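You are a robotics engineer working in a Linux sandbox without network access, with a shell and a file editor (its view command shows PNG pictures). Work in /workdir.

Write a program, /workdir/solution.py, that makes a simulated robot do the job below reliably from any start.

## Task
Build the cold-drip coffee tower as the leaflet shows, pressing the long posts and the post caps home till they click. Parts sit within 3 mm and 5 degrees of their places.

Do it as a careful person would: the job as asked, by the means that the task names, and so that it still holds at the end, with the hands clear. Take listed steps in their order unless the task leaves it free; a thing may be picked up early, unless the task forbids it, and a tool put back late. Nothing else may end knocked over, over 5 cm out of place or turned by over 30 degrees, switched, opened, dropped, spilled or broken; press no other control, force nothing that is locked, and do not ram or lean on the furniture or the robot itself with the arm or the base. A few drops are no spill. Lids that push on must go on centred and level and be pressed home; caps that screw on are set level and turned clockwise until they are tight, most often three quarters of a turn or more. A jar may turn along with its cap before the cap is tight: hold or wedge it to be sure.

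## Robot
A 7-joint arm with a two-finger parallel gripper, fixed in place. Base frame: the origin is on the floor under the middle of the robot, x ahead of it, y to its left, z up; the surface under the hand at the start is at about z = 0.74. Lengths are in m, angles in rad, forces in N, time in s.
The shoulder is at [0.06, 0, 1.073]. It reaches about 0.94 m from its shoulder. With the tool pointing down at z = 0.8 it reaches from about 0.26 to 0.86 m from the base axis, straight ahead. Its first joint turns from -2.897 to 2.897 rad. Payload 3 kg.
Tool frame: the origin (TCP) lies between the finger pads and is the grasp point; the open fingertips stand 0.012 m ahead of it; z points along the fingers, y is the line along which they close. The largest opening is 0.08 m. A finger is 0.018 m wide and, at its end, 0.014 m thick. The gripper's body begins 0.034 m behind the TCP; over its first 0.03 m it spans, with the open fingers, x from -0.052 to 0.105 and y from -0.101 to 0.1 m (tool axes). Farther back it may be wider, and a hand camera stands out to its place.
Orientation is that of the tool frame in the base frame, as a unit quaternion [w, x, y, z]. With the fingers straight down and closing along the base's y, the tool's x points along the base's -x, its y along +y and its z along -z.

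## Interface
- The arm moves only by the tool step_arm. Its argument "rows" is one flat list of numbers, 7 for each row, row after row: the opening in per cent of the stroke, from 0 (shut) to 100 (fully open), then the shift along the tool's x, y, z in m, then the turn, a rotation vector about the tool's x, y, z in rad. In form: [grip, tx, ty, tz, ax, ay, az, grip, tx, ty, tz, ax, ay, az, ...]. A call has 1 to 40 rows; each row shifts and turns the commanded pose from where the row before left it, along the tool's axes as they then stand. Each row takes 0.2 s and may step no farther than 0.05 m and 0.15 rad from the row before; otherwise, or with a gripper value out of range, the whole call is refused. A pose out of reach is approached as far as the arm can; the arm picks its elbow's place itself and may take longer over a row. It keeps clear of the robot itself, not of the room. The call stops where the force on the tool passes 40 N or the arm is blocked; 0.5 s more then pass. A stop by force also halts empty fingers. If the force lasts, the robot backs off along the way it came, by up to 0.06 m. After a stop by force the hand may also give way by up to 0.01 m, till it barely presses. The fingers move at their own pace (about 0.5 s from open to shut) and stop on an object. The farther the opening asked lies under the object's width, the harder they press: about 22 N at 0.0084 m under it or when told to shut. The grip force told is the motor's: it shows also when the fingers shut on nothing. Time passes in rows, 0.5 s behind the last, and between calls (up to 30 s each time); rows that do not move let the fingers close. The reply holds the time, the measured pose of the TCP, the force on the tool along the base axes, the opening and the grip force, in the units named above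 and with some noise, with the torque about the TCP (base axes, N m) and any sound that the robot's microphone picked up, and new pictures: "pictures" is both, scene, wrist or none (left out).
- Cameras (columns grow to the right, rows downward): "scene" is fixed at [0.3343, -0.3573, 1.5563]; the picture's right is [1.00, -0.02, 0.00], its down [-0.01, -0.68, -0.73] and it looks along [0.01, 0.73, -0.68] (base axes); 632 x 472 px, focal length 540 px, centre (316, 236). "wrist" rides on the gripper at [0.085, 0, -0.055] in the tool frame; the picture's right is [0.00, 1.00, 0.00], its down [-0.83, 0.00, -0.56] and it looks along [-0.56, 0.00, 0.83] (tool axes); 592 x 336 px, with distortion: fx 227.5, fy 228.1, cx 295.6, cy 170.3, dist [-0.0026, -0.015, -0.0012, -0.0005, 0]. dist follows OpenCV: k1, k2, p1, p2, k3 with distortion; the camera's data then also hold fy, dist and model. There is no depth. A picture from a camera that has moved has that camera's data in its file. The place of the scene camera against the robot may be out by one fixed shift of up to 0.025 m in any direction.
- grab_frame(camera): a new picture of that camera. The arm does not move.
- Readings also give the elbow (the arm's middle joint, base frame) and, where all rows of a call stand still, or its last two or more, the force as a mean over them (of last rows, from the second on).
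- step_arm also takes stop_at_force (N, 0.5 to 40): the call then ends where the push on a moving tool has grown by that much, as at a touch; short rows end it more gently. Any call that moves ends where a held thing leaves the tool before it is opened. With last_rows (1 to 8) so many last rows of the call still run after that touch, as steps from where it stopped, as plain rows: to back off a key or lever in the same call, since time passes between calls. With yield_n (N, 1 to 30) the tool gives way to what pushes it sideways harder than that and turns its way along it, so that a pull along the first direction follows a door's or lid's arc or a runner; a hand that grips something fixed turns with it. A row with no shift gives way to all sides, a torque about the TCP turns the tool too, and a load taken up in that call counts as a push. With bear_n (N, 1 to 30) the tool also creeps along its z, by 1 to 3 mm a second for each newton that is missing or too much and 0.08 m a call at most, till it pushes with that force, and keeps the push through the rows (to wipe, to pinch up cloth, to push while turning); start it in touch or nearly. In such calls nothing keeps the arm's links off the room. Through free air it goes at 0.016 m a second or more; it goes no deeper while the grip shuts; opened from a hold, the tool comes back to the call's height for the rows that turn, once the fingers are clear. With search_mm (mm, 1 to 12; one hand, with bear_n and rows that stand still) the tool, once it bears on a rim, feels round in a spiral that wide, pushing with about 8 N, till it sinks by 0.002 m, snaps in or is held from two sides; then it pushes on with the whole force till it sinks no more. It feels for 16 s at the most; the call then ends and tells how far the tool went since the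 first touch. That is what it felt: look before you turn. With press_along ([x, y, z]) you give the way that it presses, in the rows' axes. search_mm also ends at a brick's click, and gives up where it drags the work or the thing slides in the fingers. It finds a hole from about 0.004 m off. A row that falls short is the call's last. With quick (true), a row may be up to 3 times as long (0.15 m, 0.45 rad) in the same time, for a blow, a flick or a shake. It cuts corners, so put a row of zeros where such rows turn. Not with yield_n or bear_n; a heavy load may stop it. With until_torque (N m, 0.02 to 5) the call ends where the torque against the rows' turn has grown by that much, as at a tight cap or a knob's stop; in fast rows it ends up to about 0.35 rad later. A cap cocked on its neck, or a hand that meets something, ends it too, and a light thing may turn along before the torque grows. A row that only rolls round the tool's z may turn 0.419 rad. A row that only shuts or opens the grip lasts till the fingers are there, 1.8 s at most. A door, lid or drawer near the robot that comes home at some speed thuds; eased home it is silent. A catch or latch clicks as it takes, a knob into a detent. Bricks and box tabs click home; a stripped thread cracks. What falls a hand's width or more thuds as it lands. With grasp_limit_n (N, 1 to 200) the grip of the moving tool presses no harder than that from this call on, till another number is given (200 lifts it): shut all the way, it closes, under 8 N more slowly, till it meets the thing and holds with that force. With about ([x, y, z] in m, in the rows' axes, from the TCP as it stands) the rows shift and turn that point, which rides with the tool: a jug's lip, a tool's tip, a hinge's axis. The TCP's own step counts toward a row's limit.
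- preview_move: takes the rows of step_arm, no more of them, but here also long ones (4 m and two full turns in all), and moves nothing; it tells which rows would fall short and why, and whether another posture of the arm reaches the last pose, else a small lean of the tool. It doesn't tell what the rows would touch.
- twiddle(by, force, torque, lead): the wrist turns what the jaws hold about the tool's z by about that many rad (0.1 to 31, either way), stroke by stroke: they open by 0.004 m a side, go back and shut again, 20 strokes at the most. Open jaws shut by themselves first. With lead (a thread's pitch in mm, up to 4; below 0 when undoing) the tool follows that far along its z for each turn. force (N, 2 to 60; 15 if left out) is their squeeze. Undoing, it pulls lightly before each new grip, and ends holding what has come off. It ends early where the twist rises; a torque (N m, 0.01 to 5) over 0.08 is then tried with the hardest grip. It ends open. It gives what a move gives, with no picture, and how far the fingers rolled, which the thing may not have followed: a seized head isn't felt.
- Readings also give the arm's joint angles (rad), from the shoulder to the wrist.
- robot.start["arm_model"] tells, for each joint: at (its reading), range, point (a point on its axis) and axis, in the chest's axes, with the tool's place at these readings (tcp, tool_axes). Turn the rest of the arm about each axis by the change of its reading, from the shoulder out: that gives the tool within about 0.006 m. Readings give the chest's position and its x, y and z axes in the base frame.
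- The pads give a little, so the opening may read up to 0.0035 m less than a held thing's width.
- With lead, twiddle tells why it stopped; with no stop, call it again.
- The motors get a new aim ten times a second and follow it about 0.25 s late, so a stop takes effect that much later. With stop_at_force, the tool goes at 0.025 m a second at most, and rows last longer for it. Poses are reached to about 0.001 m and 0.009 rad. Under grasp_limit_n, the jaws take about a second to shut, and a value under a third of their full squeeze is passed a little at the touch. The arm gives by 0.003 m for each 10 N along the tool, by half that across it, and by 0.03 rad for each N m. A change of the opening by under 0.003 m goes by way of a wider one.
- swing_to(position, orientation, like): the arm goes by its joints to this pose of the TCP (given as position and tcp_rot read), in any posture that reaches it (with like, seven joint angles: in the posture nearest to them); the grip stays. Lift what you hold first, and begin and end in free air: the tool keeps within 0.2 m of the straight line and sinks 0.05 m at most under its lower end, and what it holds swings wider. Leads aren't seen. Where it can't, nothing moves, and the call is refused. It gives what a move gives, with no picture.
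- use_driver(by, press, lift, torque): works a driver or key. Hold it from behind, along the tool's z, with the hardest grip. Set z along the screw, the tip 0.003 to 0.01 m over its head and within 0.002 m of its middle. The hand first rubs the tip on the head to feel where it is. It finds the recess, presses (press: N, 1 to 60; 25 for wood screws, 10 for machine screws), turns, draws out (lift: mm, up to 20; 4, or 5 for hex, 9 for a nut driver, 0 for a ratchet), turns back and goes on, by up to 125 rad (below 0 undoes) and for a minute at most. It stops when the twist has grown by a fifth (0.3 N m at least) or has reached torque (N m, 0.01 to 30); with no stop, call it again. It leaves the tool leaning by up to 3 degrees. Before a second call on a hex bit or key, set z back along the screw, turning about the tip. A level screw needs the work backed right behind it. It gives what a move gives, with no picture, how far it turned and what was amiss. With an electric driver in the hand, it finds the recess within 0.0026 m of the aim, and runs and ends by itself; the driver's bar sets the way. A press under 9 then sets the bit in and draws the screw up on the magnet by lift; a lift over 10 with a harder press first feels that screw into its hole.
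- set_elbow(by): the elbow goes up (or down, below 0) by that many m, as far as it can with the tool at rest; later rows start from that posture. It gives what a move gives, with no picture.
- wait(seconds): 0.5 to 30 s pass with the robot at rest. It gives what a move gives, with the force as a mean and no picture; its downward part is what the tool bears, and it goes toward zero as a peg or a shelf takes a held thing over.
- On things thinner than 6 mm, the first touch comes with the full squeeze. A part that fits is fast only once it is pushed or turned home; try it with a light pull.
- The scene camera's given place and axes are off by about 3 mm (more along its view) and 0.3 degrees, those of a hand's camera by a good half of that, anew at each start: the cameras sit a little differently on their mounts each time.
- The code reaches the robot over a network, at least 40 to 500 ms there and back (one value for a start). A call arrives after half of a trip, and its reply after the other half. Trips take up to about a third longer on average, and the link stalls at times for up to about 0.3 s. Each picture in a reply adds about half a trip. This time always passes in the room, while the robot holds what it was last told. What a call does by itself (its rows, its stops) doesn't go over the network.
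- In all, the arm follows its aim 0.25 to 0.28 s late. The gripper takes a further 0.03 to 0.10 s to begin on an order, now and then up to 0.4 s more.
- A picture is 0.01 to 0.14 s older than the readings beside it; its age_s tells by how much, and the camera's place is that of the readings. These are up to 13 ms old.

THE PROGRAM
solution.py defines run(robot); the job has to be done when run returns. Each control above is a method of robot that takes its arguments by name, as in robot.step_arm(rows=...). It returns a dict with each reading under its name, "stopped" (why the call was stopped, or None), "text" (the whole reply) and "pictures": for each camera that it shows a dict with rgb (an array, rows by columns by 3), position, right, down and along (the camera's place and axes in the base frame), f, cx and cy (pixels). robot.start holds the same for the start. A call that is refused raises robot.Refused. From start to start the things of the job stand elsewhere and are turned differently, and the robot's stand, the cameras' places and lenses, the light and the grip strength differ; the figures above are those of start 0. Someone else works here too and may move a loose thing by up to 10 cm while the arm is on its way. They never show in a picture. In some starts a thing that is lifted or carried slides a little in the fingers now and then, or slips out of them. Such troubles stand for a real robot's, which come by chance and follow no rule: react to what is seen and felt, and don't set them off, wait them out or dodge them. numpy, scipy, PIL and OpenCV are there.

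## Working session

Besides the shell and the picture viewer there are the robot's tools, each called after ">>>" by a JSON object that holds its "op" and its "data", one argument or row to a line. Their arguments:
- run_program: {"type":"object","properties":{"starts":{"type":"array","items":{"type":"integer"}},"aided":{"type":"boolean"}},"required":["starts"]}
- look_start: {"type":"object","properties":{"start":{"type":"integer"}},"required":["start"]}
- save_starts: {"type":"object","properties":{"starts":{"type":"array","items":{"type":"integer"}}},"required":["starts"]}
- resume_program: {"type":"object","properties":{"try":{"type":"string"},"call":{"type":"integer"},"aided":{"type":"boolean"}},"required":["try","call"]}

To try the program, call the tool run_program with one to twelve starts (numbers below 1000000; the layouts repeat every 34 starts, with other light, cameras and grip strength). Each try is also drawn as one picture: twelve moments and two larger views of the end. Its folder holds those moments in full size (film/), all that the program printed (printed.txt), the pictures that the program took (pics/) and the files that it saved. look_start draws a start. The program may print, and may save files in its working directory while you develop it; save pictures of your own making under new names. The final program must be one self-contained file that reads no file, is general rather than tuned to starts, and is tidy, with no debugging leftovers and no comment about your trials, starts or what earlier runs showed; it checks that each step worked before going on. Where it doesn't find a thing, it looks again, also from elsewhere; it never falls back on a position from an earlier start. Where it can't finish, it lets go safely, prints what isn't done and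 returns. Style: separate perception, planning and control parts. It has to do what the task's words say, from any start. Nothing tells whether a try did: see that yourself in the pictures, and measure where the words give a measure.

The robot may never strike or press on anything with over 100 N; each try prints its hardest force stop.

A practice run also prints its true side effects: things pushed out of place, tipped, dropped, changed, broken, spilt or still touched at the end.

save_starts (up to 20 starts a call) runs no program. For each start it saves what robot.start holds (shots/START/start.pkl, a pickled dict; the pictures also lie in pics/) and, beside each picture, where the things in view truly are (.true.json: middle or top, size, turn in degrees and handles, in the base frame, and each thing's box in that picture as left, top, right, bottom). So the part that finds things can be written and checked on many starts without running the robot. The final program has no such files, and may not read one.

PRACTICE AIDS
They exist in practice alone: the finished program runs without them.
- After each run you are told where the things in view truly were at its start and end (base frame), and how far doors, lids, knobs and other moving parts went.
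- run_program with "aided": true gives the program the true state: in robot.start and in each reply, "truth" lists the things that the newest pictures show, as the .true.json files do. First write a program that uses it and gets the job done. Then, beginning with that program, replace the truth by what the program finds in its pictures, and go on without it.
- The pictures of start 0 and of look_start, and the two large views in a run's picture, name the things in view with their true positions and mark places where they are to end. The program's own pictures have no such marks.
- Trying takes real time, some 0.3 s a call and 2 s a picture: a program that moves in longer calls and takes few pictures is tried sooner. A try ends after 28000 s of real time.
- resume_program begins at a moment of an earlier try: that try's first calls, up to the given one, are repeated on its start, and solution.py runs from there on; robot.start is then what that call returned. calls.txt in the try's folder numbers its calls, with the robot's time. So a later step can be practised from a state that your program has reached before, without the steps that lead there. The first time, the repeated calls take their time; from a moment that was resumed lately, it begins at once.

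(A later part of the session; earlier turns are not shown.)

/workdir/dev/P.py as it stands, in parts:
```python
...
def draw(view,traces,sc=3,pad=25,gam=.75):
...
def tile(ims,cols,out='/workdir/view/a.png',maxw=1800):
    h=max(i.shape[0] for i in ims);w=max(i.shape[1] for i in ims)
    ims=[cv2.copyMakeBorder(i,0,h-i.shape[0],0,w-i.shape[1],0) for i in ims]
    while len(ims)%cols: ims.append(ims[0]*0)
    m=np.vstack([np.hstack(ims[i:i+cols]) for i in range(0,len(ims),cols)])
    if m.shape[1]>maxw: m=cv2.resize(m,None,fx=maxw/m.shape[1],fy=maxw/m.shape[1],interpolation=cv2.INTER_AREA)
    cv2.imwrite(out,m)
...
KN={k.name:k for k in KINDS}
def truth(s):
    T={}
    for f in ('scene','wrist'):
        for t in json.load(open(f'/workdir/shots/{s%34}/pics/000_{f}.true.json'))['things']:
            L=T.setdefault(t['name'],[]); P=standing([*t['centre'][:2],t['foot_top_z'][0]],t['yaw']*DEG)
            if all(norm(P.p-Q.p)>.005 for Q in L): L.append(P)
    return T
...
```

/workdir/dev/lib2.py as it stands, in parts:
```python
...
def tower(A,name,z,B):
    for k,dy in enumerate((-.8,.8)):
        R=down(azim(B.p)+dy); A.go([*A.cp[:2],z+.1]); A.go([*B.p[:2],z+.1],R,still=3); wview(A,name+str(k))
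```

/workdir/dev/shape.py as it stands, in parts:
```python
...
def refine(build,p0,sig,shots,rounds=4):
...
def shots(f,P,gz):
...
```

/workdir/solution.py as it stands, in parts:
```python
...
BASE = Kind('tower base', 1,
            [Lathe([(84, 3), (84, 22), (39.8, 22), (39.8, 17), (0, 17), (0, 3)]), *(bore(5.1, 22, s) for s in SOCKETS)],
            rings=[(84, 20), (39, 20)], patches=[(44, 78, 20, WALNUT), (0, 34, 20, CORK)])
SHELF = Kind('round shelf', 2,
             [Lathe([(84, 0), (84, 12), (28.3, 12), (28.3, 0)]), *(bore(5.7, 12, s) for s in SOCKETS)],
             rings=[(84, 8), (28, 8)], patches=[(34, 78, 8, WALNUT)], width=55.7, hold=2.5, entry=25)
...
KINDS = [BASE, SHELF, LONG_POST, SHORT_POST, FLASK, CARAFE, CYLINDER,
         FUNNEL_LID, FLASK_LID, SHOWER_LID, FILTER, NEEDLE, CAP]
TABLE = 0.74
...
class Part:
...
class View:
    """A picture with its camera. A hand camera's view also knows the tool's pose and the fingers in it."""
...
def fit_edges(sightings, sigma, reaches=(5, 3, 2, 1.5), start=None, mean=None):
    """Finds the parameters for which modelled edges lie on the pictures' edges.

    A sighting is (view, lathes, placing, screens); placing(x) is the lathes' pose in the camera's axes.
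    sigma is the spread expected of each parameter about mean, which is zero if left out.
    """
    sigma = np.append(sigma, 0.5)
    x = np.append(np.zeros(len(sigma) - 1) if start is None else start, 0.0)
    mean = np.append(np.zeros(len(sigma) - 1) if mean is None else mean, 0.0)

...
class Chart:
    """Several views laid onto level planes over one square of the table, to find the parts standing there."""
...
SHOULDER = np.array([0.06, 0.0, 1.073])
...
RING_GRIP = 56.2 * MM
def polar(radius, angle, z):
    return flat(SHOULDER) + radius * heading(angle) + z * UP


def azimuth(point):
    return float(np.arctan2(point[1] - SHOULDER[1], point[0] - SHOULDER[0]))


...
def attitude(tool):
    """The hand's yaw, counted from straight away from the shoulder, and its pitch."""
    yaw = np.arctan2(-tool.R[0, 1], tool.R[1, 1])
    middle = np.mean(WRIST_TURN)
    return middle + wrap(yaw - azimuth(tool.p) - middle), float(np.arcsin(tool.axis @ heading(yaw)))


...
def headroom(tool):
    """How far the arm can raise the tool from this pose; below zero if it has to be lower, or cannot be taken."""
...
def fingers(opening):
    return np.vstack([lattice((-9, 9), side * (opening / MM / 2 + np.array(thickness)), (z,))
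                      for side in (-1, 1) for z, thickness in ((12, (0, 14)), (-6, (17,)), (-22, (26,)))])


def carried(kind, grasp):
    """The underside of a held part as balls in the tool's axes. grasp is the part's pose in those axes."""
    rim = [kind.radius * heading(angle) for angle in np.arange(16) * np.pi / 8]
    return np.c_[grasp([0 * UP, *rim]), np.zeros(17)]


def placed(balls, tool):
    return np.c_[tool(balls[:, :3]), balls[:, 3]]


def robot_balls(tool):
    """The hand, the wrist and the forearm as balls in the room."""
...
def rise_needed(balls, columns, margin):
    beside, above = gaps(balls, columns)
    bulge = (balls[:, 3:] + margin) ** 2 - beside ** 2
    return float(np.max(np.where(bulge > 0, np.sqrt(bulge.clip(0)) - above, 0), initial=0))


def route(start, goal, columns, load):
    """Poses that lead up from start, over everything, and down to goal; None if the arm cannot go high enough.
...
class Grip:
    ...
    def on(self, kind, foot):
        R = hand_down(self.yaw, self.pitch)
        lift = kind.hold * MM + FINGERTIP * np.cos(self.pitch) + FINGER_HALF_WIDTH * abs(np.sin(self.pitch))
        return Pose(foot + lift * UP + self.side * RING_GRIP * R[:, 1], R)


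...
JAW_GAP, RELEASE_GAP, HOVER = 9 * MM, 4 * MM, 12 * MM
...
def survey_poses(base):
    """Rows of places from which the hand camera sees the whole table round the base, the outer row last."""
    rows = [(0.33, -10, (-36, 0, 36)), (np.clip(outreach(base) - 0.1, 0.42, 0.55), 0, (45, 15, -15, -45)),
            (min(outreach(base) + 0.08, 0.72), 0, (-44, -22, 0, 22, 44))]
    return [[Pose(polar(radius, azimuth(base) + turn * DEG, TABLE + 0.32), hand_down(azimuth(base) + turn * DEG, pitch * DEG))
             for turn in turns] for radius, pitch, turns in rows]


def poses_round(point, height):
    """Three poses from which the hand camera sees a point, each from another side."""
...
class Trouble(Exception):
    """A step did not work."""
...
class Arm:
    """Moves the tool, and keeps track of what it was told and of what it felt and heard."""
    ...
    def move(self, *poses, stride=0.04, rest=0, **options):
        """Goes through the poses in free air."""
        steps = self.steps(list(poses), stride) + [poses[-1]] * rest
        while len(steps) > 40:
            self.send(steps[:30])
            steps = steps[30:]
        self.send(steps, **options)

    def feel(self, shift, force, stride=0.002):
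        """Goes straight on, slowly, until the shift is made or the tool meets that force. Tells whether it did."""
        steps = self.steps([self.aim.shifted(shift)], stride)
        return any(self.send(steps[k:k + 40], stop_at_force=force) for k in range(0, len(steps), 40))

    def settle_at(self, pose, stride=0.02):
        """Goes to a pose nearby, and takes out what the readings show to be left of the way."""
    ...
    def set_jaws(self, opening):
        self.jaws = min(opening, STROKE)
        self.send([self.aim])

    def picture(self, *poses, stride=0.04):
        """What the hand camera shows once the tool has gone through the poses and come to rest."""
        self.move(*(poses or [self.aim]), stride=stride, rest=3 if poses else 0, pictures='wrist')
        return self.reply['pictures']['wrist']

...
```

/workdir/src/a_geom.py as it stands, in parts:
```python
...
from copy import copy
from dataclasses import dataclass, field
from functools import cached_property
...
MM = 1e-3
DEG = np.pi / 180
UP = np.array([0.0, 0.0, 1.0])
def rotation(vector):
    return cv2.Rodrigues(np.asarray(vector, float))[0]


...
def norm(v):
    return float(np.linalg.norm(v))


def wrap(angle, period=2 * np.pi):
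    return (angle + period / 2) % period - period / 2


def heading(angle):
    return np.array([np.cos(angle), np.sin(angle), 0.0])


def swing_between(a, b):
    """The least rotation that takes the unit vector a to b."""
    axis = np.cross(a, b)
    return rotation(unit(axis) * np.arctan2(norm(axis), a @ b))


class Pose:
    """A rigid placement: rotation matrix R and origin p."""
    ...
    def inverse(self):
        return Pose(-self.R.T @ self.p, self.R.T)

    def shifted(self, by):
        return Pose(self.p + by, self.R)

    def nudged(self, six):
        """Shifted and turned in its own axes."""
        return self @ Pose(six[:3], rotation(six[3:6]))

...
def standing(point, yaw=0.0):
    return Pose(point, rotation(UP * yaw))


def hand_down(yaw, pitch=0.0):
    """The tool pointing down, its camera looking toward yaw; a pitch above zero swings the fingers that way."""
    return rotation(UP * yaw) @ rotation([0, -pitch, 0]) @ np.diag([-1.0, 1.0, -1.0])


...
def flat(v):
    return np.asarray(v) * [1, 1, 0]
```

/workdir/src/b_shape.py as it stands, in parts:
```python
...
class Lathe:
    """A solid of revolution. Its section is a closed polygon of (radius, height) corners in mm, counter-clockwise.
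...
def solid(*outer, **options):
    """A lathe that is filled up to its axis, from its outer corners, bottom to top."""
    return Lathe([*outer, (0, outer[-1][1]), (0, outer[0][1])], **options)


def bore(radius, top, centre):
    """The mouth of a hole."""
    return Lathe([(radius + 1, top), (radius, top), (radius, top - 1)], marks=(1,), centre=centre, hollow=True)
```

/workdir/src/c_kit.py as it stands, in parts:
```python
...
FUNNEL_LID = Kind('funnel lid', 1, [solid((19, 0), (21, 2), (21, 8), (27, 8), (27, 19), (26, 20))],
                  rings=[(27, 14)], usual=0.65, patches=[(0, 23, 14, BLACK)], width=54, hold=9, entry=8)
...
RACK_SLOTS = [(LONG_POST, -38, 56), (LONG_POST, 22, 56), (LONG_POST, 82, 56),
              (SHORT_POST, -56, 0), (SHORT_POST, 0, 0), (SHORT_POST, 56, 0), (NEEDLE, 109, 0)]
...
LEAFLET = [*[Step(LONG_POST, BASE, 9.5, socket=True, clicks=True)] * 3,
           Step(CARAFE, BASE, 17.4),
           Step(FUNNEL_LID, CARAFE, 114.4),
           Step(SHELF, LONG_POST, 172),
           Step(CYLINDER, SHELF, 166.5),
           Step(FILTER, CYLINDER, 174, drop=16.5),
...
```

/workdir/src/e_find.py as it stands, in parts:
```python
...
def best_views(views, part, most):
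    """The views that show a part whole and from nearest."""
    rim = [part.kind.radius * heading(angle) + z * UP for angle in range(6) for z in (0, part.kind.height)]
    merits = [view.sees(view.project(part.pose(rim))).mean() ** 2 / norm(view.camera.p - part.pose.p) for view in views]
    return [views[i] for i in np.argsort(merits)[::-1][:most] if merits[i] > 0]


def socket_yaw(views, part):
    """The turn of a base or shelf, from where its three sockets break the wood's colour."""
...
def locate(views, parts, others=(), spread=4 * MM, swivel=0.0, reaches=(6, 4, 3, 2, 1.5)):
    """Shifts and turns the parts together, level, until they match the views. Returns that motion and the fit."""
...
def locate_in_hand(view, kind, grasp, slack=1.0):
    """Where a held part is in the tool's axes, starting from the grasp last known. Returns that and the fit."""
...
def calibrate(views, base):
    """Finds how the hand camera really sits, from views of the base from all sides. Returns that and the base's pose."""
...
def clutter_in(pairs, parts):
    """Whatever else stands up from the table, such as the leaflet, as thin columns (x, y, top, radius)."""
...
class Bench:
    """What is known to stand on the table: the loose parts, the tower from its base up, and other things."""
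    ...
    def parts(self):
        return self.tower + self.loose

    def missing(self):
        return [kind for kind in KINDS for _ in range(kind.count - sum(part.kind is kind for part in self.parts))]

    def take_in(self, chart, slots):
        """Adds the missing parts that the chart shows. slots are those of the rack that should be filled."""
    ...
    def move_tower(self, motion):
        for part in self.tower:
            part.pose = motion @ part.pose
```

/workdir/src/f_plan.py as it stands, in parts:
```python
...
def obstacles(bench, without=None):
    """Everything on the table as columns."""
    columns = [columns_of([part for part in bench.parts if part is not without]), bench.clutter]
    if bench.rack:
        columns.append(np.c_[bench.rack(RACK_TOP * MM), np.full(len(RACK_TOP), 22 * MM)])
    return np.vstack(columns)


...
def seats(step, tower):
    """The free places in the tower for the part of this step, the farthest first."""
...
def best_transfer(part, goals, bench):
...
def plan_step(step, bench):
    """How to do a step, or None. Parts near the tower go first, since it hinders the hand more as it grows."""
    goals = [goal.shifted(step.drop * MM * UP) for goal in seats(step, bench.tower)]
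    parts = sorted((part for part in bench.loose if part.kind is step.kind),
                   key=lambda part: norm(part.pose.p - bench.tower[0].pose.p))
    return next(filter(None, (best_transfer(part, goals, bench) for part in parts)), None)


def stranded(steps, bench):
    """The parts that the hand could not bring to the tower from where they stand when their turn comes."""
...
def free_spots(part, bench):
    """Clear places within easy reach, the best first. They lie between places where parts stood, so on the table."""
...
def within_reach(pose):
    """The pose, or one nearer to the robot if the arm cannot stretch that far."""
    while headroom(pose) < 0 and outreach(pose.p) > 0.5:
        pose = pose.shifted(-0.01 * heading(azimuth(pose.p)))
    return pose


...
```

```bash
cd /workdir; cat > src/h_job.py <<'E'


# ============================================================== the job

LOOK_HEIGHT = 15 * MM
CLOSE_REACHES = (12, 8, 5, 3, 2, 1.5)
TOUCH, CLICK_FORCES = 3.5, (9, 15)
HOPS = np.array([(0, 0), (2, 0), (-2, 0), (0, 2), (0, -2), (4, 0), (-4, 0)]) * MM
ATTEMPTS = 4


class Missing(Trouble):
    """A part is not where it was last seen."""

    def __init__(self, part):
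        super().__init__(f'the {part.kind.name} is not where it was')
        self.part = part


class Builder:
    def __init__(self, robot):
        self.arm, self.bench = Arm(robot), Bench()
        self.scene = View(robot.start['pictures']['scene'])
        self.correction = np.zeros(6)
        self.slots = list(RACK_SLOTS)
        self.held = None
        self.way = None

    # ---------------------------------------------------------- getting about

    def load(self):
        balls = fingers(self.arm.jaws if self.held is None else self.arm.opening)
        return balls if self.held is None else np.vstack([balls, carried(self.held.kind, self.held.pose)])

    def raised(self, pose, margin):
        """The pose, as much higher as it takes for the arm and its load to be clear of everything."""
        balls = np.vstack([robot_balls(pose), placed(self.load(), pose)])
        return pose.shifted(rise_needed(balls, obstacles(self.bench), margin) * UP)

    def travel(self, goal):
        """Goes up, across and down to the goal, feeling its way on the last stretch."""
        poses = route(self.arm.aim, goal, obstacles(self.bench), self.load())
        if poses is None:
            raise Trouble('the arm has no clear way')
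        self.arm.move(poses[0], *poses[:-1])
        if self.arm.feel(goal.p - self.arm.aim.p, 5, stride=0.005):
            raise Trouble('the hand met something on its way down')

    # ---------------------------------------------------------- looking

    def view(self, *poses):
        view = View(self.arm.picture(*poses), self.arm.tool, self.arm.opening)
        view.camera = view.given.nudged(self.correction)
        return view

    def views_from(self, poses):
        """A view from each pose, or from over it. Poses that the arm cannot get to are left out."""
        self.arm.jaws = 4 * MM
        views = []
        for pose in poses:
            way = route(self.arm.aim, self.raised(within_reach(pose), 0.04), obstacles(self.bench), self.load())
            if way:
                views.append(self.view(way[0], *way))
        return views

    def find_base(self):
        """Roughly where the base is: from the scene camera, or else by looking round."""
        guesses = Chart([self.scene], SHOULDER, 0.9).guesses(BASE, 1)
        ahead = azimuth(self.arm.tool.p)
        for turn in (0, -70, 70):
            if not guesses:
                views = self.views_from(survey_poses(polar(0.55, ahead + turn * DEG, TABLE))[0])
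                guesses = Chart(views, SHOULDER, 0.9).guesses(BASE, 1)
        if not guesses:
            raise Trouble('the tower base is nowhere to be seen')
        return guesses[0][0]

    def survey(self):
        """Looks over the whole table, calibrates the hand camera on the base, and finds the parts."""
        middle = self.find_base()
        near, between_rows, far = survey_poses(middle)
        views = self.views_from(near + between_rows)
        twins = self.views_from([pose.nudged([0, shift, 0, 0, 0, 0]) for pose in far for shift in (-0.015, 0.015)])
        views += twins[::2]
        seen = views
        for _ in range(ATTEMPTS):
            middle = next((point for point, _ in Chart(seen, middle, 0.25).guesses(BASE, 1)), middle)
            seen = self.views_from(poses_round(middle, 0.24))
            base = Part(BASE, standing(middle))
            base.pose = standing(middle, socket_yaw(seen, base))
            self.correction, base.pose, fit = calibrate(seen + best_views(views, base, 4), base)
            if fit.support > 0.6:
                break
        else:
            raise Trouble('the tower base could not be measured')
        for view in views + twins + seen:
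            view.camera = view.given.nudged(self.correction)
        self.bench.tower = [base]
        self.bench.take_in(Chart(views + seen, middle, 0.7), self.slots)
        self.bench.clutter = clutter_in(zip(twins[::2], twins[1::2]), self.bench.parts)
        self.search(views + seen)
        self.bench.clutter = clutter_in(zip(twins[::2], twins[1::2]), self.bench.parts)
        self.bench.spots = [flat(part.pose.p) + TABLE * UP for part in self.bench.parts]

    def search(self, views=(), near=None):
        """Looks for whatever is missing: near a point first, then over the whole table from two sides."""
        middle = self.bench.tower[0].pose.p
        if near is not None and self.bench.missing():
            self.bench.take_in(Chart(self.views_from(poses_round(near, 0.26)), near, 0.25), self.slots)
        views = list(views)
        for turned in (np.pi, 0.0):
            if self.bench.missing():
                views += self.views_from([pose for row in survey_poses(middle, turned) for pose in row])
                self.bench.take_in(Chart(views, middle, 0.7), self.slots)

    def measure_tower(self, view):
        """Follows the tower if it has slid a little. Tells whether it was seen."""
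        held = [Part(self.held.kind, view.tool @ self.held.pose)] if self.held else []
        motion, fit = locate([view], self.bench.tower, self.bench.loose + held, 2 * MM, 0.02, CLOSE_REACHES[1:])
        if fit.support > 0.4:
            self.bench.move_tower(motion)
        return fit.support > 0.4

    # ---------------------------------------------------------- handling

    def take(self, way):
        """Looks at the part once more from just over it, grips it and lifts it."""
        part, kind, arm = way.part, way.part.kind, self.arm
        over = (kind.height - kind.hold * MM + LOOK_HEIGHT) * UP
        arm.jaws = kind.width * MM + 2 * JAW_GAP
        self.travel(way.take.on(kind, part.pose.p).shifted(over))
        motion, fit = locate([self.view()], [part], self.bench.parts, 4 * MM, 0.03 * (kind is SHELF), CLOSE_REACHES)
        if fit.support < 0.45:
            raise Missing(part)
        part.pose = motion @ part.pose
        way.take.yaw += motion.yaw
        tool = way.take.on(kind, part.pose.p)
        arm.settle_at(tool.shifted(over))
        if arm.feel(-over, TOUCH, stride=0.004):
            arm.move(tool.shifted(over))
            raise Missing(part)
        arm.settle_at(tool)
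        arm.set_jaws(0)
        if abs(arm.opening - (kind.width - 0.8) * MM) > 2.5 * MM:
            arm.set_jaws(kind.width * MM + 2 * JAW_GAP)
            arm.move(tool.shifted(over), stride=0.01)
            raise Missing(part)
        self.held, self.way = Part(kind, arm.tool.inverse() @ part.pose), way
        self.bench.loose.remove(part)
        self.slots = [slot for slot in self.slots if slot != part.slot]
        arm.move(arm.aim.shifted(0.02 * UP), stride=0.007)
        self.held.pose, _ = locate_in_hand(self.view(arm.aim.shifted(0.01 * UP)), kind, self.held.pose)

    def upright_at(self, goal, grip):
        """The tool's pose, near that grip, at which the held part stands upright at the goal."""
        grasp, R = self.held.pose, hand_down(grip.yaw, grip.pitch)
        R = swing_between(R @ grasp.axis, UP) @ R
        if self.held.kind is SHELF:
            R = rotation(UP * wrap(goal.yaw - Pose(R=R @ grasp.R).yaw, 120 * DEG)) @ R
        return Pose(goal.p - R @ grasp.p, R)

    def height_over(self, goal):
        return (self.arm.tool @ self.held.pose).p[2] - goal.p[2]

    def lower_into(self, goal, grip, entry):
        """Lowers the held part to the goal. Where it lands on a rim, it is lifted and tried a little to the side."""
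        tool = self.upright_at(goal, grip)
        for along, across in HOPS:
            self.arm.settle_at(tool.shifted((entry + 4 * MM) * UP + along * heading(grip.yaw)
                                            + across * heading(grip.yaw + np.pi / 2)))
            self.arm.feel(-(entry + 8 * MM) * UP, TOUCH)
            if self.height_over(goal) < max(entry - 3 * MM, 2.5 * MM):
                return
            self.arm.move(self.arm.aim.shifted(4 * MM * UP))
        raise Trouble(f'the {self.held.kind.name} does not go in')

    def press_home(self, goal, clicks_before):
        for force in CLICK_FORCES:
            self.arm.feel(-(self.height_over(goal) + 5 * MM) * UP, force, stride=0.001)
            if self.arm.heard.count('snap') > clicks_before:
                return
        raise Trouble(f'the {self.held.kind.name} does not click')

    def let_go(self):
        """Opens the fingers and draws them up off the part. Returns the part where it was left."""
        kind, arm = self.held.kind, self.arm
        pose = arm.tool @ self.held.pose
        self.held = None
        arm.set_jaws(kind.width * MM + 2 * RELEASE_GAP)
        rise = kind.height - kind.hold * MM + 0.01
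        arm.feel(rise * UP, 6, stride=0.005)
        arm.move(arm.aim.shifted(np.clip(headroom(arm.aim), 0, 0.035) * UP))
        return Part(kind, standing(pose.p, pose.yaw))

    def fit(self, step, way):
        """Brings the held part over the tower, measures both, and puts it in."""
        kind, arm = step.kind, self.arm
        entry = (kind.entry - step.drop) * MM
        hover = self.upright_at(way.goal, way.put).shifted((entry + HOVER) * UP)
        aside = -2 * way.put.side * RING_GRIP * hover.R[:, 1]
        self.travel(self.raised(within_reach(hover.shifted(aside)), 0.02))
        view = self.view()
        self.held.pose, _ = locate_in_hand(view, kind, self.held.pose)
        if not self.measure_tower(view):
            raise Trouble('the tower is not where it was')
        seat = min(seats(step, self.bench.tower), key=lambda pose: norm(pose.p - way.goal.p))
        goal, grip = seat.shifted(step.drop * MM * UP), replace(way.put, yaw=way.put.yaw + seat.yaw - way.goal.yaw)
        hover = self.upright_at(goal, grip).shifted((entry + HOVER) * UP)
        arm.settle_at(hover.shifted(max(arm.tool.p[2] - hover.p[2], 0) * UP))
        if arm.feel(hover.p - arm.tool.p, TOUCH, stride=0.005):
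            raise Trouble(f'the {kind.name} met something on its way down')
        clicks = arm.heard.count('snap')
        self.lower_into(goal, grip, entry)
        if step.clicks:
            self.press_home(goal, clicks)
        if self.height_over(goal) > 2.5 * MM:
            raise Trouble(f'the {kind.name} does not go all the way down')
        part = self.let_go()
        part.pose = standing(seat.p, part.pose.yaw)
        self.bench.tower.append(part)
        view = self.view()
        self.measure_tower(view)
        motion, fit = locate([view], [part], self.bench.parts, 1.5 * MM, 0.01 * (kind is SHELF))
        part.pose = motion @ part.pose

    def set_down(self, goal, grip, slot=None):
        """Stands the held part on the table, or back in its slot of the rack."""
        entry = 14 * MM if slot else 0.0
        self.travel(self.upright_at(goal, grip).shifted((entry + HOVER) * UP))
        self.held.pose, _ = locate_in_hand(self.view(), self.held.kind, self.held.pose)
        self.lower_into(goal, grip, entry)
        part = self.let_go()
        self.bench.loose.append(Part(part.kind, standing(flat(part.pose.p) + goal.p[2] * UP, part.pose.yaw), slot))
        self.slots += [slot] if slot else []

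    # ---------------------------------------------------------- the steps

    def move_aside(self, part):
        way = best_transfer(part, free_spots(part, self.bench), self.bench)
        if way:
            self.take(way)
            self.set_down(way.goal, way.put)

    def add(self, step):
        way = plan_step(step, self.bench)
        if way is None:
            for part in [part for part in self.bench.loose if part.kind is step.kind][:1]:
                self.move_aside(part)
            way = plan_step(step, self.bench)
        if way is None:
            raise Trouble(f'there is no {step.kind.name} that the hand can bring')
        self.take(way)
        self.fit(step, way)

    def persist(self, action, *arguments):
        for _ in range(ATTEMPTS):
            try:
                return action(*arguments)
            except Missing as trouble:
                print(trouble)
                self.bench.loose.remove(trouble.part)
                self.search(near=trouble.part.pose.p)
        raise Trouble('too many attempts')

    def build(self):
        self.survey()
        for part in stranded(LEAFLET, self.bench):
            self.move_aside(part)
        for step in LEAFLET:
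            self.persist(self.add, step)
        self.travel(Pose(polar(0.35, azimuth(self.bench.tower[0].pose.p) + 40 * DEG, 1.2),
                         hand_down(azimuth(self.bench.tower[0].pose.p) + 40 * DEG)))


def run(robot):
    builder = Builder(robot)
    try:
        builder.build()
    except Trouble as trouble:
        print(f'Not done: {trouble}')
E
sed -i 's/from dataclasses import dataclass, field/from dataclasses import dataclass, field, replace/' src/a_geom.py
cat > dev/debug.py <<'E'


# ---- development logging
import pickle as _pk, sys as _sys, time as _time, traceback as _tb, functools as _ft
np.set_printoptions(precision=1, suppress=True, linewidth=200)
_S = dict(n=0, calls=0, depth=0, b=None, log=None)
def _log(*a): print(*a, file=_S['log'])
def _wrap(owner, name, after):
    get = (lambda: owner[name]) if isinstance(owner, dict) else (lambda: getattr(owner, name))
    f = get()
    def g(*a, **k):
        r = f(*a, **k); after(r, *a, **k); return r
    owner.__setitem__(name, g) if isinstance(owner, dict) else setattr(owner, name, g)
def _state(b):
    P = lambda p: (p.kind.name, p.pose.p, p.pose.R, p.slot)
    return dict(tower=[P(p) for p in b.bench.tower], loose=[P(p) for p in b.bench.loose], held=b.held and P(b.held), clutter=b.bench.clutter, corr=b.correction,
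                rack=b.bench.rack and (b.bench.rack.p, b.bench.rack.R), spots=b.bench.spots, slots=[(k.name, u, v) for k, u, v in b.slots], heard=list(b.arm.heard))
def _view(v, b, *a):
    p = dict(b.arm.reply['pictures']['wrist']); p['png'] = cv2.imencode('.png', p.pop('rgb'))[1]
    v.n = _S['n']; _S['n'] += 1
    _pk.dump(dict(p, tcp=b.arm.tool.p, R=b.arm.tool.R, w=b.arm.opening, state=_state(b), call=_S['calls']), open(f'v{v.n:03d}.pkl', 'wb'))
_wrap(Builder, 'view', _view)
_note = Arm.note
def _n(self, reply):
    n = len(self.heard); _note(self, reply); _S['calls'] += 1
    if self.heard[n:]: _log('      HEARD', self.heard[n:], 'call', _S['calls'] - 1, 'F', self.force)
    if reply['stopped'] and 'as was asked' not in reply['text'] or 'out of reach' in reply['text']: _log('      STOP call', _S['calls'] - 1, [l for l in reply['text'].splitlines() if l.split(':')[0] not in ('t', 'position', 'tcp_rot', 'torque', 'elbow', 'chest position', 'chest axes')])
Arm.note = _n
def _loc(r, views, parts, *a, **k):
    if len(views) == 1: _log(f'    v{getattr(views[0], "n", -1)} locate', parts[0].kind.name if len(parts) == 1 else f'tower{len(parts)}', r[1].x * 1e3, 'sup %.2f n %d' % (r[1].support, r[1].count))
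_wrap(globals(), 'locate', _loc)
_wrap(globals(), 'locate_in_hand', lambda r, v, kind, g, *a, **k: _log(f'    v{v.n} inhand', r[1].x * 1e3, 'foot moved', (r[0].p - g.p) * 1e3, 'sup %.2f n %d w %.1f' % (r[1].support, r[1].count, v.opening * 1e3)))
_wrap(globals(), 'calibrate', lambda r, *a: _log('calibrate', r[0] * 1e3, 'base', r[1].p * 1e3, 'sup %.2f' % r[2].support))
def _feel(r, arm, shift, force, *a, **k):
    b = _S['b']
    if r or (b.held and shift[2] < 0 and force != 5):
        _log('    feel %.0f mm %.1f N' % (shift[2] * 1e3, force), 'touch' if r else 'free', 'F', arm.force, 'w %.1f' % (arm.opening * 1e3), 'foot', ((arm.tool @ b.held.pose).p - [0, 0, TABLE]) * 1e3 if b.held else '-')
_wrap(Arm, 'feel', _feel)
_take = Builder.take
def _t(b, way):
    _pk.dump(_state(b), open(f'state{_S["calls"] - 1:03d}.pkl', 'wb'))
    a, c = way.take.on(way.part.kind, way.part.pose.p), way.put.on(way.part.kind, way.goal.p)
    _log(f'TAKE {way.part.kind.name} call {_S["calls"] - 1} t {b.arm.reply["t"]:.0f} at', way.part.pose.p[:2] * 1e3, 'pitch %.0f turn %.0f->%.0f side %d cost %.1f goal' % (way.take.pitch / DEG, attitude(a)[0] / DEG, attitude(c)[0] / DEG, way.take.side, way.cost), (way.goal.p - [0, 0, TABLE]) * 1e3)
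    return _take(b, way)
Builder.take = _t
_wrap(Bench, 'take_in', lambda r, bench, chart, *a, **k: _log('take_in', len(chart.views), 'views; missing', [k.name for k in bench.missing()]))
_ti = Trouble.__init__
def _tinit(self, *a):
    _ti(self, *a); _log('  TROUBLE', a, 'call', _S['calls'] - 1)
Trouble.__init__ = _tinit
_wrap(Builder, '__init__', lambda r, b, robot: _S.update(b=b))
_run = run
def run(robot):
    _S['log'] = open('log.txt', 'w', buffering=1); t = _time.process_time()
    try: _run(robot)
    except Exception: _log(_tb.format_exc()); raise
    finally:
        _pk.dump(_state(_S['b']), open('state_end.pkl', 'wb')); _log('END cpu %.0f s, t %.0f, tower %d' % (_time.process_time() - t, _S['b'].arm.reply['t'], len(_S['b'].bench.tower)))
E
cat > dev/mk.sh <<'E'
#!/bin/bash
cd /workdir; cat src/*.py dev/debug.py $@ > solution.py; python -c "import solution" && echo built
E
chmod +x dev/mk.sh; dev/mk.sh
```

```text
built
```

>>> {"op": "run_program", "data": {
  "starts": [3]
}}

```text
start 3: the program crashed; ended at 107 s after 20 calls; force stops 0; side effects: none; picture: runs/020_start3/film.png
truly, at the start (base frame, m): tower base middle [0.545, 0.415, 0.751], turned -72.0 degrees; short post middle [0.666, 0.289, 0.822], turned -58.0 degrees; short post middle [0.696, 0.242, 0.822], turned -58.0 degrees; short post middle [0.726, 0.195, 0.822], turned -58.0 degrees; round shelf middle [0.359, 0.564, 0.746], turned -52.0 degrees; round shelf middle [0.047, 0.62, 0.746], turned 59.0 degrees; glass carafe middle [0.408, 0.181, 0.792], turned -82.0 degrees; funnel lid middle [0.298, 0.415, 0.75], turned 43.0 degrees; grounds cylinder middle [0.538, 0.04, 0.777], turned 117.0 degrees; filter disc middle [0.242, 0.347, 0.769], turned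 136.0 degrees; shower lid middle [0.15, 0.481, 0.749], turned -51.0 degrees; water flask middle [0.685, -0.059, 0.792], turned -99.0 degrees; flask lid middle [0.256, 0.758, 0.75], turned 61.0 degrees; valve needle middle [0.754, 0.149, 0.807], turned -58.0 degrees; long post middle [0.723, 0.304, 0.839], turned -58.0 degrees; post cap middle [0.367, 0.389, 0.751], turned 119.0 degrees
truly, at the end (base frame, m): tower base middle [0.545, 0.415, 0.751], turned -72.0 degrees; short post middle [0.666, 0.289, 0.822], turned -58.0 degrees; short post middle [0.696, 0.242, 0.822], turned -58.0 degrees; short post middle [0.726, 0.195, 0.822], turned -58.0 degrees; round shelf middle [0.359, 0.564, 0.746], turned -52.0 degrees; round shelf middle [0.047, 0.62, 0.746], turned 59.0 degrees; glass carafe middle [0.408, 0.181, 0.792], turned -82.0 degrees; funnel lid middle [0.298, 0.415, 0.75], turned 43.0 degrees; grounds cylinder middle [0.538, 0.04, 0.777], turned 117.0 degrees; filter disc middle [0.242, 0.347, 0.769], turned 136.0 degrees; shower lid middle [0.15, 0.481, 0.749], turned -51.0 degrees; water flask middle [0.685, -0.059, 0.792], turned -99.0 degrees; flask lid middle [0.256, 0.758, 0.75], turned 61.0 degrees; valve needle middle [0.754, 0.149, 0.807], turned -58.0 degrees; long post middle [0.723, 0.304, 0.839], turned -58.0 degrees; post cap middle [0.367, 0.389, 0.751], turned 119.0 degrees
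Traceback (most recent call last):
  File "solution.py", line 1474, in run
    try: _run(robot)
         ~~~~^^^^^^^
  File "solution.py", line 1417, in run
    builder.build()
    ~~~~~~~~~~~~~^^
  File "solution.py", line 1409, in build
    self.persist(self.add, step)
    ~~~~~~~~~~~~^^^^^^^^^^^^^^^^
  File "solution.py", line 1397, in persist
    return action(*arguments)
  File "solution.py", line 1391, in add
    self.take(way)
    ~~~~~~~~~^^^^^
  File "solution.py", line 1460, in _t
    _pk.dump(_state(b), open(f'state{_S["calls"] - 1:03d}.pkl', 'wb'))
    ~~~~~~~~^^^^^^^^^^^^^^^^^^^^^^^^^^^^^^^^^^^^^^^^^^^^^^^^^^^^^^^^^^
_pickle.PicklingError: Can't pickle <class '<run_path>.Kind'>: import of module '<run_path>' failed

During handling of the above exception, another exception occurred:

Traceback (most recent call last):
  File "solution.py", line 1477, in run
    _pk.dump(_state(_S['b']), open('state_end.pkl', 'wb')); _log('END cpu %.0f s, t %.0f, tower %d' % (_time.process_time() - t, _S['b'].arm.reply['t'], len(_S['b'].bench.tower)))
    ~~~~~~~~^^^^^^^^^^^^^^^^^^^^^^^^^^^^^^^^^^^^^^^^^^^^^^
_pickle.PicklingError: Can't pickle <class '<run_path>.Kind'>: import of module '<run_path>' failed
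```

```bash
cd /workdir; wc -l src/*; sed -i 's/P = lambda p: (p.kind.name, p.pose.p, p.pose.R, p.slot)/P = lambda p: (p.kind.name, p.pose.p, p.pose.R, p.slot and p.slot[1:])/' dev/debug.py
cat > dev/resume.py <<'E'
"usage: resume.py state.pkl  -> builds a solution.py that restores that state and carries on"
import sys,base64,subprocess
blob=base64.b64encode(open(sys.argv[1],'rb').read()).decode()
open('/tmp/resume_part.py','w').write(f'''
import base64 as _b64
def _restore(b):
    d=_pk.loads(_b64.b64decode("{blob}")); KN={{k.name:k for k in KINDS}}
    P=lambda n,p,R,s: Part(KN[n],Pose(p,R),s and (KN[n],*s))
    b.bench.tower=[P(*x) for x in d['tower']]; b.bench.loose=[P(*x) for x in d['loose']]; b.bench.clutter=d['clutter']; b.correction=d['corr']
    b.bench.rack=Pose(*d['rack']); b.bench.spots=d['spots']; b.slots=[(KN[n],u,v) for n,u,v in d['slots']]; b.arm.heard=d['heard']
    b.arm.jaws=b.arm.opening
    del LEAFLET[:len(d['tower'])-1]
Builder.survey=_restore
''')
subprocess.run(['/workdir/dev/mk.sh','/tmp/resume_part.py'])
E
dev/mk.sh; cat runs/020_start3/log.txt
```

```text
  102 src/a_geom.py
   85 src/b_shape.py
  121 src/c_kit.py
  172 src/d_view.py
  261 src/e_find.py
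  307 src/f_plan.py
   91 src/g_arm.py
  280 src/h_job.py
 1419 total
built
calibrate [ 0.4  0.4 -2.4 -2.  -2.8  0.5] base [545.4 414.6 740. ] sup 0.96
take_in 15 views; missing []
Traceback (most recent call last):
  File "solution.py", line 1474, in run
    try: _run(robot)
         ~~~~^^^^^^^
  File "solution.py", line 1417, in run
    builder.build()
    ~~~~~~~~~~~~~^^
  File "solution.py", line 1409, in build
    self.persist(self.add, step)
    ~~~~~~~~~~~~^^^^^^^^^^^^^^^^
  File "solution.py", line 1397, in persist
    return action(*arguments)
  File "solution.py", line 1391, in add
    self.take(way)
    ~~~~~~~~~^^^^^
  File "solution.py", line 1460, in _t
    _pk.dump(_state(b), open(f'state{_S["calls"] - 1:03d}.pkl', 'wb'))
    ~~~~~~~~^^^^^^^^^^^^^^^^^^^^^^^^^^^^^^^^^^^^^^^^^^^^^^^^^^^^^^^^^^
_pickle.PicklingError: Can't pickle <class '<run_path>.Kind'>: import of module '<run_path>' failed
```

>>> {"op": "run_program", "data": {
  "starts": [3]
}}

```text
start 3: the program ran to its end; ended at 428 s after 157 calls; force stops 0; side effects: drip funnel is still touched; picture: runs/021_start3/film.png
truly, at the start (base frame, m): tower base middle [0.545, 0.415, 0.751], turned -72.0 degrees; short post middle [0.666, 0.289, 0.822], turned -58.0 degrees; short post middle [0.696, 0.242, 0.822], turned -58.0 degrees; short post middle [0.726, 0.195, 0.822], turned -58.0 degrees; round shelf middle [0.359, 0.564, 0.746], turned -52.0 degrees; round shelf middle [0.047, 0.62, 0.746], turned 59.0 degrees; glass carafe middle [0.408, 0.181, 0.792], turned -82.0 degrees; funnel lid middle [0.298, 0.415, 0.75], turned 43.0 degrees; grounds cylinder middle [0.538, 0.04, 0.777], turned 117.0 degrees; filter disc middle [0.242, 0.347, 0.769],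 turned 136.0 degrees; shower lid middle [0.15, 0.481, 0.749], turned -51.0 degrees; water flask middle [0.685, -0.059, 0.792], turned -99.0 degrees; flask lid middle [0.256, 0.758, 0.75], turned 61.0 degrees; valve needle middle [0.754, 0.149, 0.807], turned -58.0 degrees; long post middle [0.723, 0.304, 0.839], turned -58.0 degrees; post cap middle [0.367, 0.389, 0.751], turned 119.0 degrees
truly, at the end (base frame, m): tower base middle [0.545, 0.415, 0.751], turned -72.0 degrees; short post middle [0.666, 0.289, 0.822], turned -58.0 degrees; short post middle [0.696, 0.242, 0.822], turned -58.0 degrees; short post middle [0.726, 0.195, 0.822], turned -58.0 degrees; round shelf middle [0.359, 0.564, 0.746], turned -52.0 degrees; round shelf middle [0.047, 0.62, 0.746], turned 59.0 degrees; glass carafe middle [0.544, 0.416, 0.809], turned -95.0 degrees; funnel lid middle [0.543, 0.416, 0.864], turned 80.0 degrees; grounds cylinder middle [0.538, 0.04, 0.777], turned 117.0 degrees; filter disc middle [0.242, 0.347, 0.769], turned 136.0 degrees; shower lid middle [0.15, 0.481, 0.749], turned -51.0 degrees; water flask middle [0.685, -0.059, 0.792], turned -99.0 degrees; flask lid middle [0.256, 0.758, 0.75], turned 61.0 degrees; valve needle middle [0.754, 0.149, 0.807], turned -58.0 degrees; long post middle [0.608, 0.435, 0.844], turned -123.0 degrees; post cap middle [0.367, 0.389, 0.751], turned 119.0 degrees
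the funnel lid is not where it was
Not done: the funnel lid does not go all the way down
```

```bash
cd /workdir; cat runs/021_start3/log.txt
```

```text
calibrate [ 0.4  0.4 -2.4 -1.9 -2.8  0.7] base [545.4 414.7 740. ] sup 0.96
take_in 15 views; missing []
TAKE long post call 20 t 97 at [723.5 303.3] pitch 0 turn 78->-1 side 0 cost 1.5 goal [608.3 434.7   9.5]
    v20 locate long post [0.  0.1 0. ] sup 0.82 n 85
    v21 inhand [-0.1 -0.6  0.3  1.2 -1.6 -0. ] foot moved [ 0.3  0.3 -0.3] sup 0.97 n 78 w 9.3
    v22 inhand [-0.1  1.1 -0.1 -1.  -0.8  0. ] foot moved [-0.3 -0.8  0.1] sup 0.91 n 78 w 9.3
    v22 locate tower base [-0.   0.2  1.5] sup 0.98 n 125
    feel -6 mm 3.5 N free F [ 0.5 -0.2  0. ] w 9.3 foot [607.7 433.6  34.8]
      HEARD ['snap'] call 42 F [ 1.1 -1.1 -1.6]
    feel -21 mm 3.5 N touch F [ 1.1 -1.1 -1.6] w 9.3 foot [607.9 434.5   9.7]
    feel -5 mm 9.0 N free F [ 1.2 -1.8  5.6] w 9.3 foot [608.4 435.1   9.7]
    v23 locate tower2 [ 0.  -0.1 -1.5] sup 0.89 n 180
    v23 locate long post [-0.2 -0.2 -0. ] sup 0.94 n 72
TAKE long post call 47 t 176 at [755.3 252.5] pitch 0 turn -48->-9 side 0 cost 1.5 goal [496.6 459.3   9.5]
    v24 locate long post [ 0.6 -0.1  0. ] sup 0.90 n 86
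    v25 inhand [-0.3  0.1 -0.1 -4.3 -1.2 -0. ] foot moved [ 0.4 -0.5  0.1] sup 0.95 n 78 w 9.7
    v26 inhand [ 0.5 -0.6 -0.5 -3.   5.   0. ] foot moved [ 0.9 -0.8  0.5] sup 0.95 n 77 w 9.7
    v26 locate tower2 [ 0.3 -0.1  3.4] sup 0.95 n 300
    feel -7 mm 3.5 N free F [-0.3 -0.8 -0.3] w 9.7 foot [496.8 458.4  35.2]
      HEARD ['snap'] call 69 F [ 0.9  0.5 -2.2]
    feel -21 mm 3.5 N touch F [ 0.9  0.5 -2.2] w 9.7 foot [496.7 458.7   8.5]
    feel -4 mm 9.0 N free F [ 2.  -2.4  5.8] w 9.7 foot [497.1 459.    8.5]
    v27 locate tower3 [-0.1 -0.   1.9] sup 0.92 n 329
    v27 locate long post [-0.4 -0.2  0. ] sup 0.90 n 71
TAKE long post call 74 t 230 at [787.2 201.6] pitch 0 turn -3->21 side 0 cost 1.3 goal [531.9 350.    9.5]
    v28 locate long post [ 0.5  0.1 -0. ] sup 0.93 n 85
    v29 inhand [ 0.6  0.1  0.5 -2.1 -1.7 -0. ] foot moved [-0.1 -1.  -0.5] sup 0.95 n 77 w 9.3
    v30 inhand [ 0.1 -0.5 -0.3 -4.1 -4.4 -0. ] foot moved [ 0.9 -1.2  0.3] sup 0.95 n 77 w 9.3
    v30 locate tower3 [ 0.1  0.2 -4.2] sup 0.93 n 296
    feel -9 mm 3.5 N free F [ 0.1 -0.7  0.1] w 9.3 foot [531.7 351.2  35.1]
      HEARD ['snap'] call 92 F [ 1.3 -0.5 -2.4]
    feel -21 mm 3.5 N touch F [ 1.3 -0.5 -2.4] w 9.3 foot [531.1 349.8   9.3]
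    feel -5 mm 9.0 N free F [-0.3 -1.4  5.7] w 9.3 foot [531.1 350.4   9.3]
    v31 locate tower4 [-0.2 -0.5 -1.8] sup 0.90 n 368
    v31 locate long post [-0.  -0.1  0. ] sup 0.86 n 72
TAKE glass carafe call 97 t 279 at [408.2 180. ] pitch 0 turn 3->-23 side 0 cost 21.3 goal [545.4 414.3  17.4]
    v32 locate glass carafe [-0.4 -0.1 -0. ] sup 0.82 n 217
    v33 inhand [ 0.3  0.3 -0.1  1.  -2.6  0. ] foot moved [-0.7  0.1  0.1] sup 0.77 n 215 w 51.3
    v34 inhand [ 0.2 -0.4  0.4  3.6 -3.3 -0. ] foot moved [-0.4 -0.3 -0.4] sup 0.88 n 211 w 51.3
    v34 locate tower4 [-0.1  0.2 -1.6] sup 0.83 n 317
    feel -149 mm 3.5 N free F [ 0.1  0.  -1.8] w 51.3 foot [547.4 414.4  31.3]
    feel -13 mm 3.5 N touch F [ 1.  -0.1 -0.1] w 51.3 foot [545.1 415.1  17.7]
    v35 locate tower5 [-0.2  0.3  0.3] sup 0.75 n 716
    v35 locate glass carafe [-1.3  0.1 -0. ] sup 0.85 n 156
TAKE funnel lid call 125 t 337 at [298.2 414.3] pitch 0 turn 40->97 side 0 cost 18.6 goal [543.9 415.  114.4]
    v36 locate funnel lid [-0.2  0.1  0. ] sup 0.41 n 132
  TROUBLE ('the funnel lid is not where it was',) call 128
take_in 3 views; missing []
TAKE funnel lid call 131 t 372 at [298.1 414.4] pitch 0 turn 40->97 side 0 cost 18.6 goal [543.9 415.  114.4]
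    v40 locate funnel lid [-0.3 -0.1  0. ] sup 0.53 n 135
    v41 inhand [ 1.  -2.3  2.4 -4.1  0.1  0. ] foot moved [ 2.5 -0.6 -2.4] sup 0.97 n 113 w 53.8
    v42 inhand [-0.4 -0.6  0.1 -2.4 -0.1 -0. ] foot moved [ 0.6  0.5 -0.1] sup 0.97 n 114 w 53.8
    v42 locate tower5 [-0.  -0.4 -0.7] sup 0.79 n 653
    feel -25 mm 3.5 N free F [ 0.2 -0.5 -0.5] w 53.8 foot [542.6 413.6 134.7]
    feel -16 mm 3.5 N touch F [ 0.7 -0.1  0.3] w 53.8 foot [544.4 415.  124.3]
    feel -16 mm 3.5 N touch F [-0.3 -0.3  0.4] w 53.8 foot [542.5 416.2 124.4]
    feel -16 mm 3.5 N touch F [ 0.3  0.9 -0.1] w 53.8 foot [545.2 413.7 116.9]
  TROUBLE ('the funnel lid does not go all the way down',) call 157
END cpu 99 s, t 428, tower 5
```

```bash
cd /workdir; head -50 runs/021_start3/calls.txt | cut -c1-110 | tail -32; ls -l --time-style=full-iso runs/021_start3/v0{00,05,10,15,19,20,21,22,23,24,25,26,27,28,32,36,42}.pkl | awk '{print $7,$9}' | cut -c1-8,35- | tr '\n' ' '
cat >> dev/P.py <<'E'
def loadv(run,n):
    c=pickle.load(open(f'/workdir/runs/{run}/v{n:03d}.pkl','rb')); c['rgb']=cv2.imdecode(c['png'],1)
    v=View(c,Pose(c['tcp'],c['R']),c['w']); st=c['state']; v.camera=v.given.nudged(st['corr'])
    P=lambda n,p,R,s: Part(KN[n],Pose(p,R),s and (KN[n],*s))
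    v.tower=[P(*x) for x in st['tower']]; v.loose=[P(*x) for x in st['loose']]; v.held=st['held'] and P(*st['held']); v.state=st
    return v
def bgr(v): return v.rgb[...,::-1].astype('uint8').copy()
E
cat > dev/t.py <<'E'
import sys; sys.path.insert(0,'/workdir/dev')
from P import *
ims=[]
for n in (36,40):
    v=loadv('021_start3',n); P=[p for p in v.loose if p.kind is FUNNEL_LID][0]
    m,f=locate([v],[P]); ims.append(draw(v,f.traces,4,20,.5))
for n in (41,42):
    v=loadv('021_start3',n); g,f=locate_in_hand(v,FUNNEL_LID,v.held.pose); ims.append(draw(v,f.traces,3,20,.5))
tile(ims,2)
E
python dev/t.py
```

```text
19 87.8 s step_arm
20 96.8 s step_arm
21 130.8 s step_arm
22 132.4 s step_arm
23 133.4 s step_arm
24 135.0 s step_arm
25 137.8 s step_arm
26 139.1 s step_arm
27 140.3 s step_arm
28 141.6 s step_arm
29 142.8 s step_arm
30 144.0 s step_arm
31 145.5 s step_arm
32 147.2 s step_arm
33 151.6 s step_arm
34 156.4 s step_arm
35 157.4 s step_arm
36 158.9 s step_arm
37 160.1 s step_arm
38 161.3 s step_arm
39 162.6 s step_arm
40 163.8 s step_arm
41 165.0 s step_arm
42 168.1 s step_arm
43 170.1 s step_arm
44 171.8 s step_arm
45 174.0 s step_arm
46 175.0 s step_arm
47 176.2 s step_arm
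48 181.0 s step_arm
49 183.1 s step_arm
50 184.2 s step_arm
17:43:07/v000.pkl 17:43:25/v005.pkl 17:43:42/v010.pkl 17:43:57/v015.pkl 17:44:21/v019.pkl 17:45:57/v020.pkl 17:46:08/v021.pkl 17:46:20/v022.pkl 17:46:37/v023.pkl 17:46:42/v024.pkl 17:46:51/v025.pkl 17:47:05/v026.pkl 17:47:26/v027.pkl 17:47:33/v028.pkl 17:48:23/v032.pkl 17:49:34/v036.pkl 17:50:19/v042.pkl 
```

View /workdir/view/a.png

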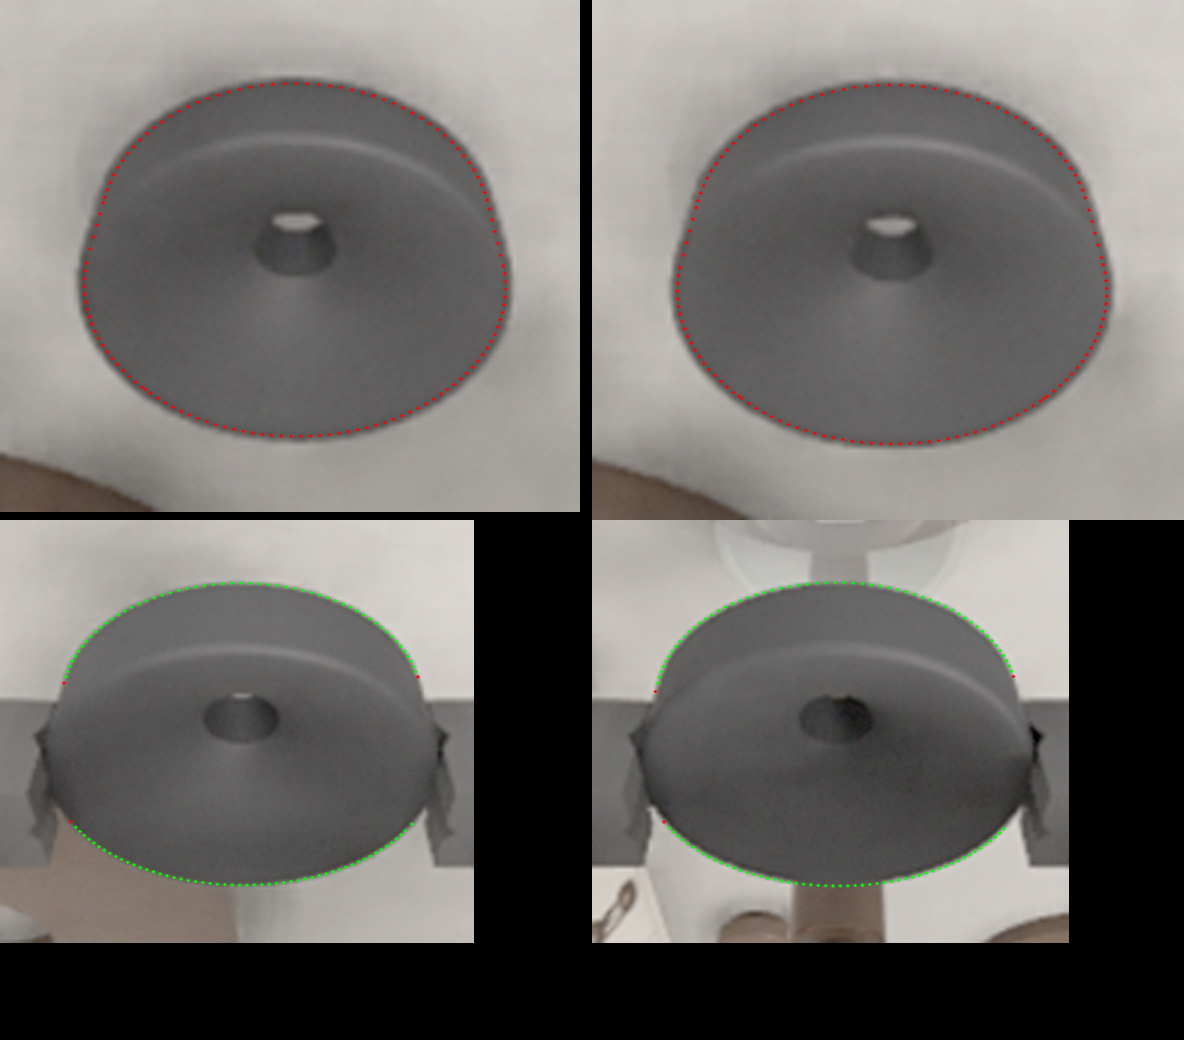

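```bash
cd /workdir; cat > dev/shape2.py <<'E'
import sys; sys.path.insert(0,'/workdir/dev')
from shape import *
T=truth(0); xy=lambda n:T[n][0].p[:2]
ims=[]
ims+=refine(lambda p:[solid((p[0]-2,0),(p[0],2),(p[0],p[1]),(p[2],p[1]),(p[2],p[3]-1),(p[2]-1,p[3]))],[21,8,27.5,20],[1,1,1,.5],shots('funnel',xy('funnel lid'),0))
ims+=refine(lambda p:[solid((p[0]-2,0),(p[0],2),(p[0],p[1]),(p[2],p[1]),(p[2],p[3]-1),(p[2]-1,p[3])),bore(p[4],p[3],(0,0,0))],[22,8,28,20,4],[1,1,1,.5,1],shots('lid',xy('flask lid'),0))
ims+=refine(lambda p:[Lathe([(p[0]-1,0),(p[0],1.5),(p[0],p[1]),(p[2],p[1]),(p[2],p[3]),(p[4],p[3]),(21,3),(0,3),(0,0)],marks=(5,))],[23,7,28,19,25],[1,1,1,.5,1],shots('shower',xy('shower lid'),0))
ims+=refine(lambda p:[solid((p[0],0),(p[0],p[1]),(p[2],p[3]))],[10,16,5.3,22],[1,1,1,.5],shots('cap',xy('post cap'),0))
ims+=refine(lambda p:[solid((p[0]-1,0),(p[0],1.5),(p[0],p[1]),(p[2],p[1]),(p[2],p[3]),(p[4],p[3]),(p[4],p[5]))],[22,5,2.5,44,7,58],[1,1,1,1,1,.5],shots('filter',xy('filter disc'),0))
tile(ims,6)
E
python dev/shape2.py
```

```text
[22.   8.1 27.9 20.1] sup 0.96 nuis [-1.   0.4  0.1 -1.1  0.7  0.  -1.3  0.2 -0.2]
[22.   7.4 28.8 20.   4.8] sup 0.58 nuis [-0.9 -0.3 -0.1 -0.6 -0.5  0.1  0.3 -0.1 -0. ]
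[22.1  7.  28.1 18.8 25.1] sup 0.74 nuis [-1.5 -0.2 -0.  -1.5  0.  -0.1 -1.4 -0.1  0.1]
[10.1 16.4  5.1 21.9] sup 0.98 nuis [-0.7 -0.   0.  -0.7  0.2  0.  -0.7 -0.2 -0.1]
[21.8  5.4  2.6 44.3  6.9 57.4] sup 0.87 nuis [-1.   0.5 -0.1 -0.8  0.2  0.  -0.9  0.7  0.1]
```

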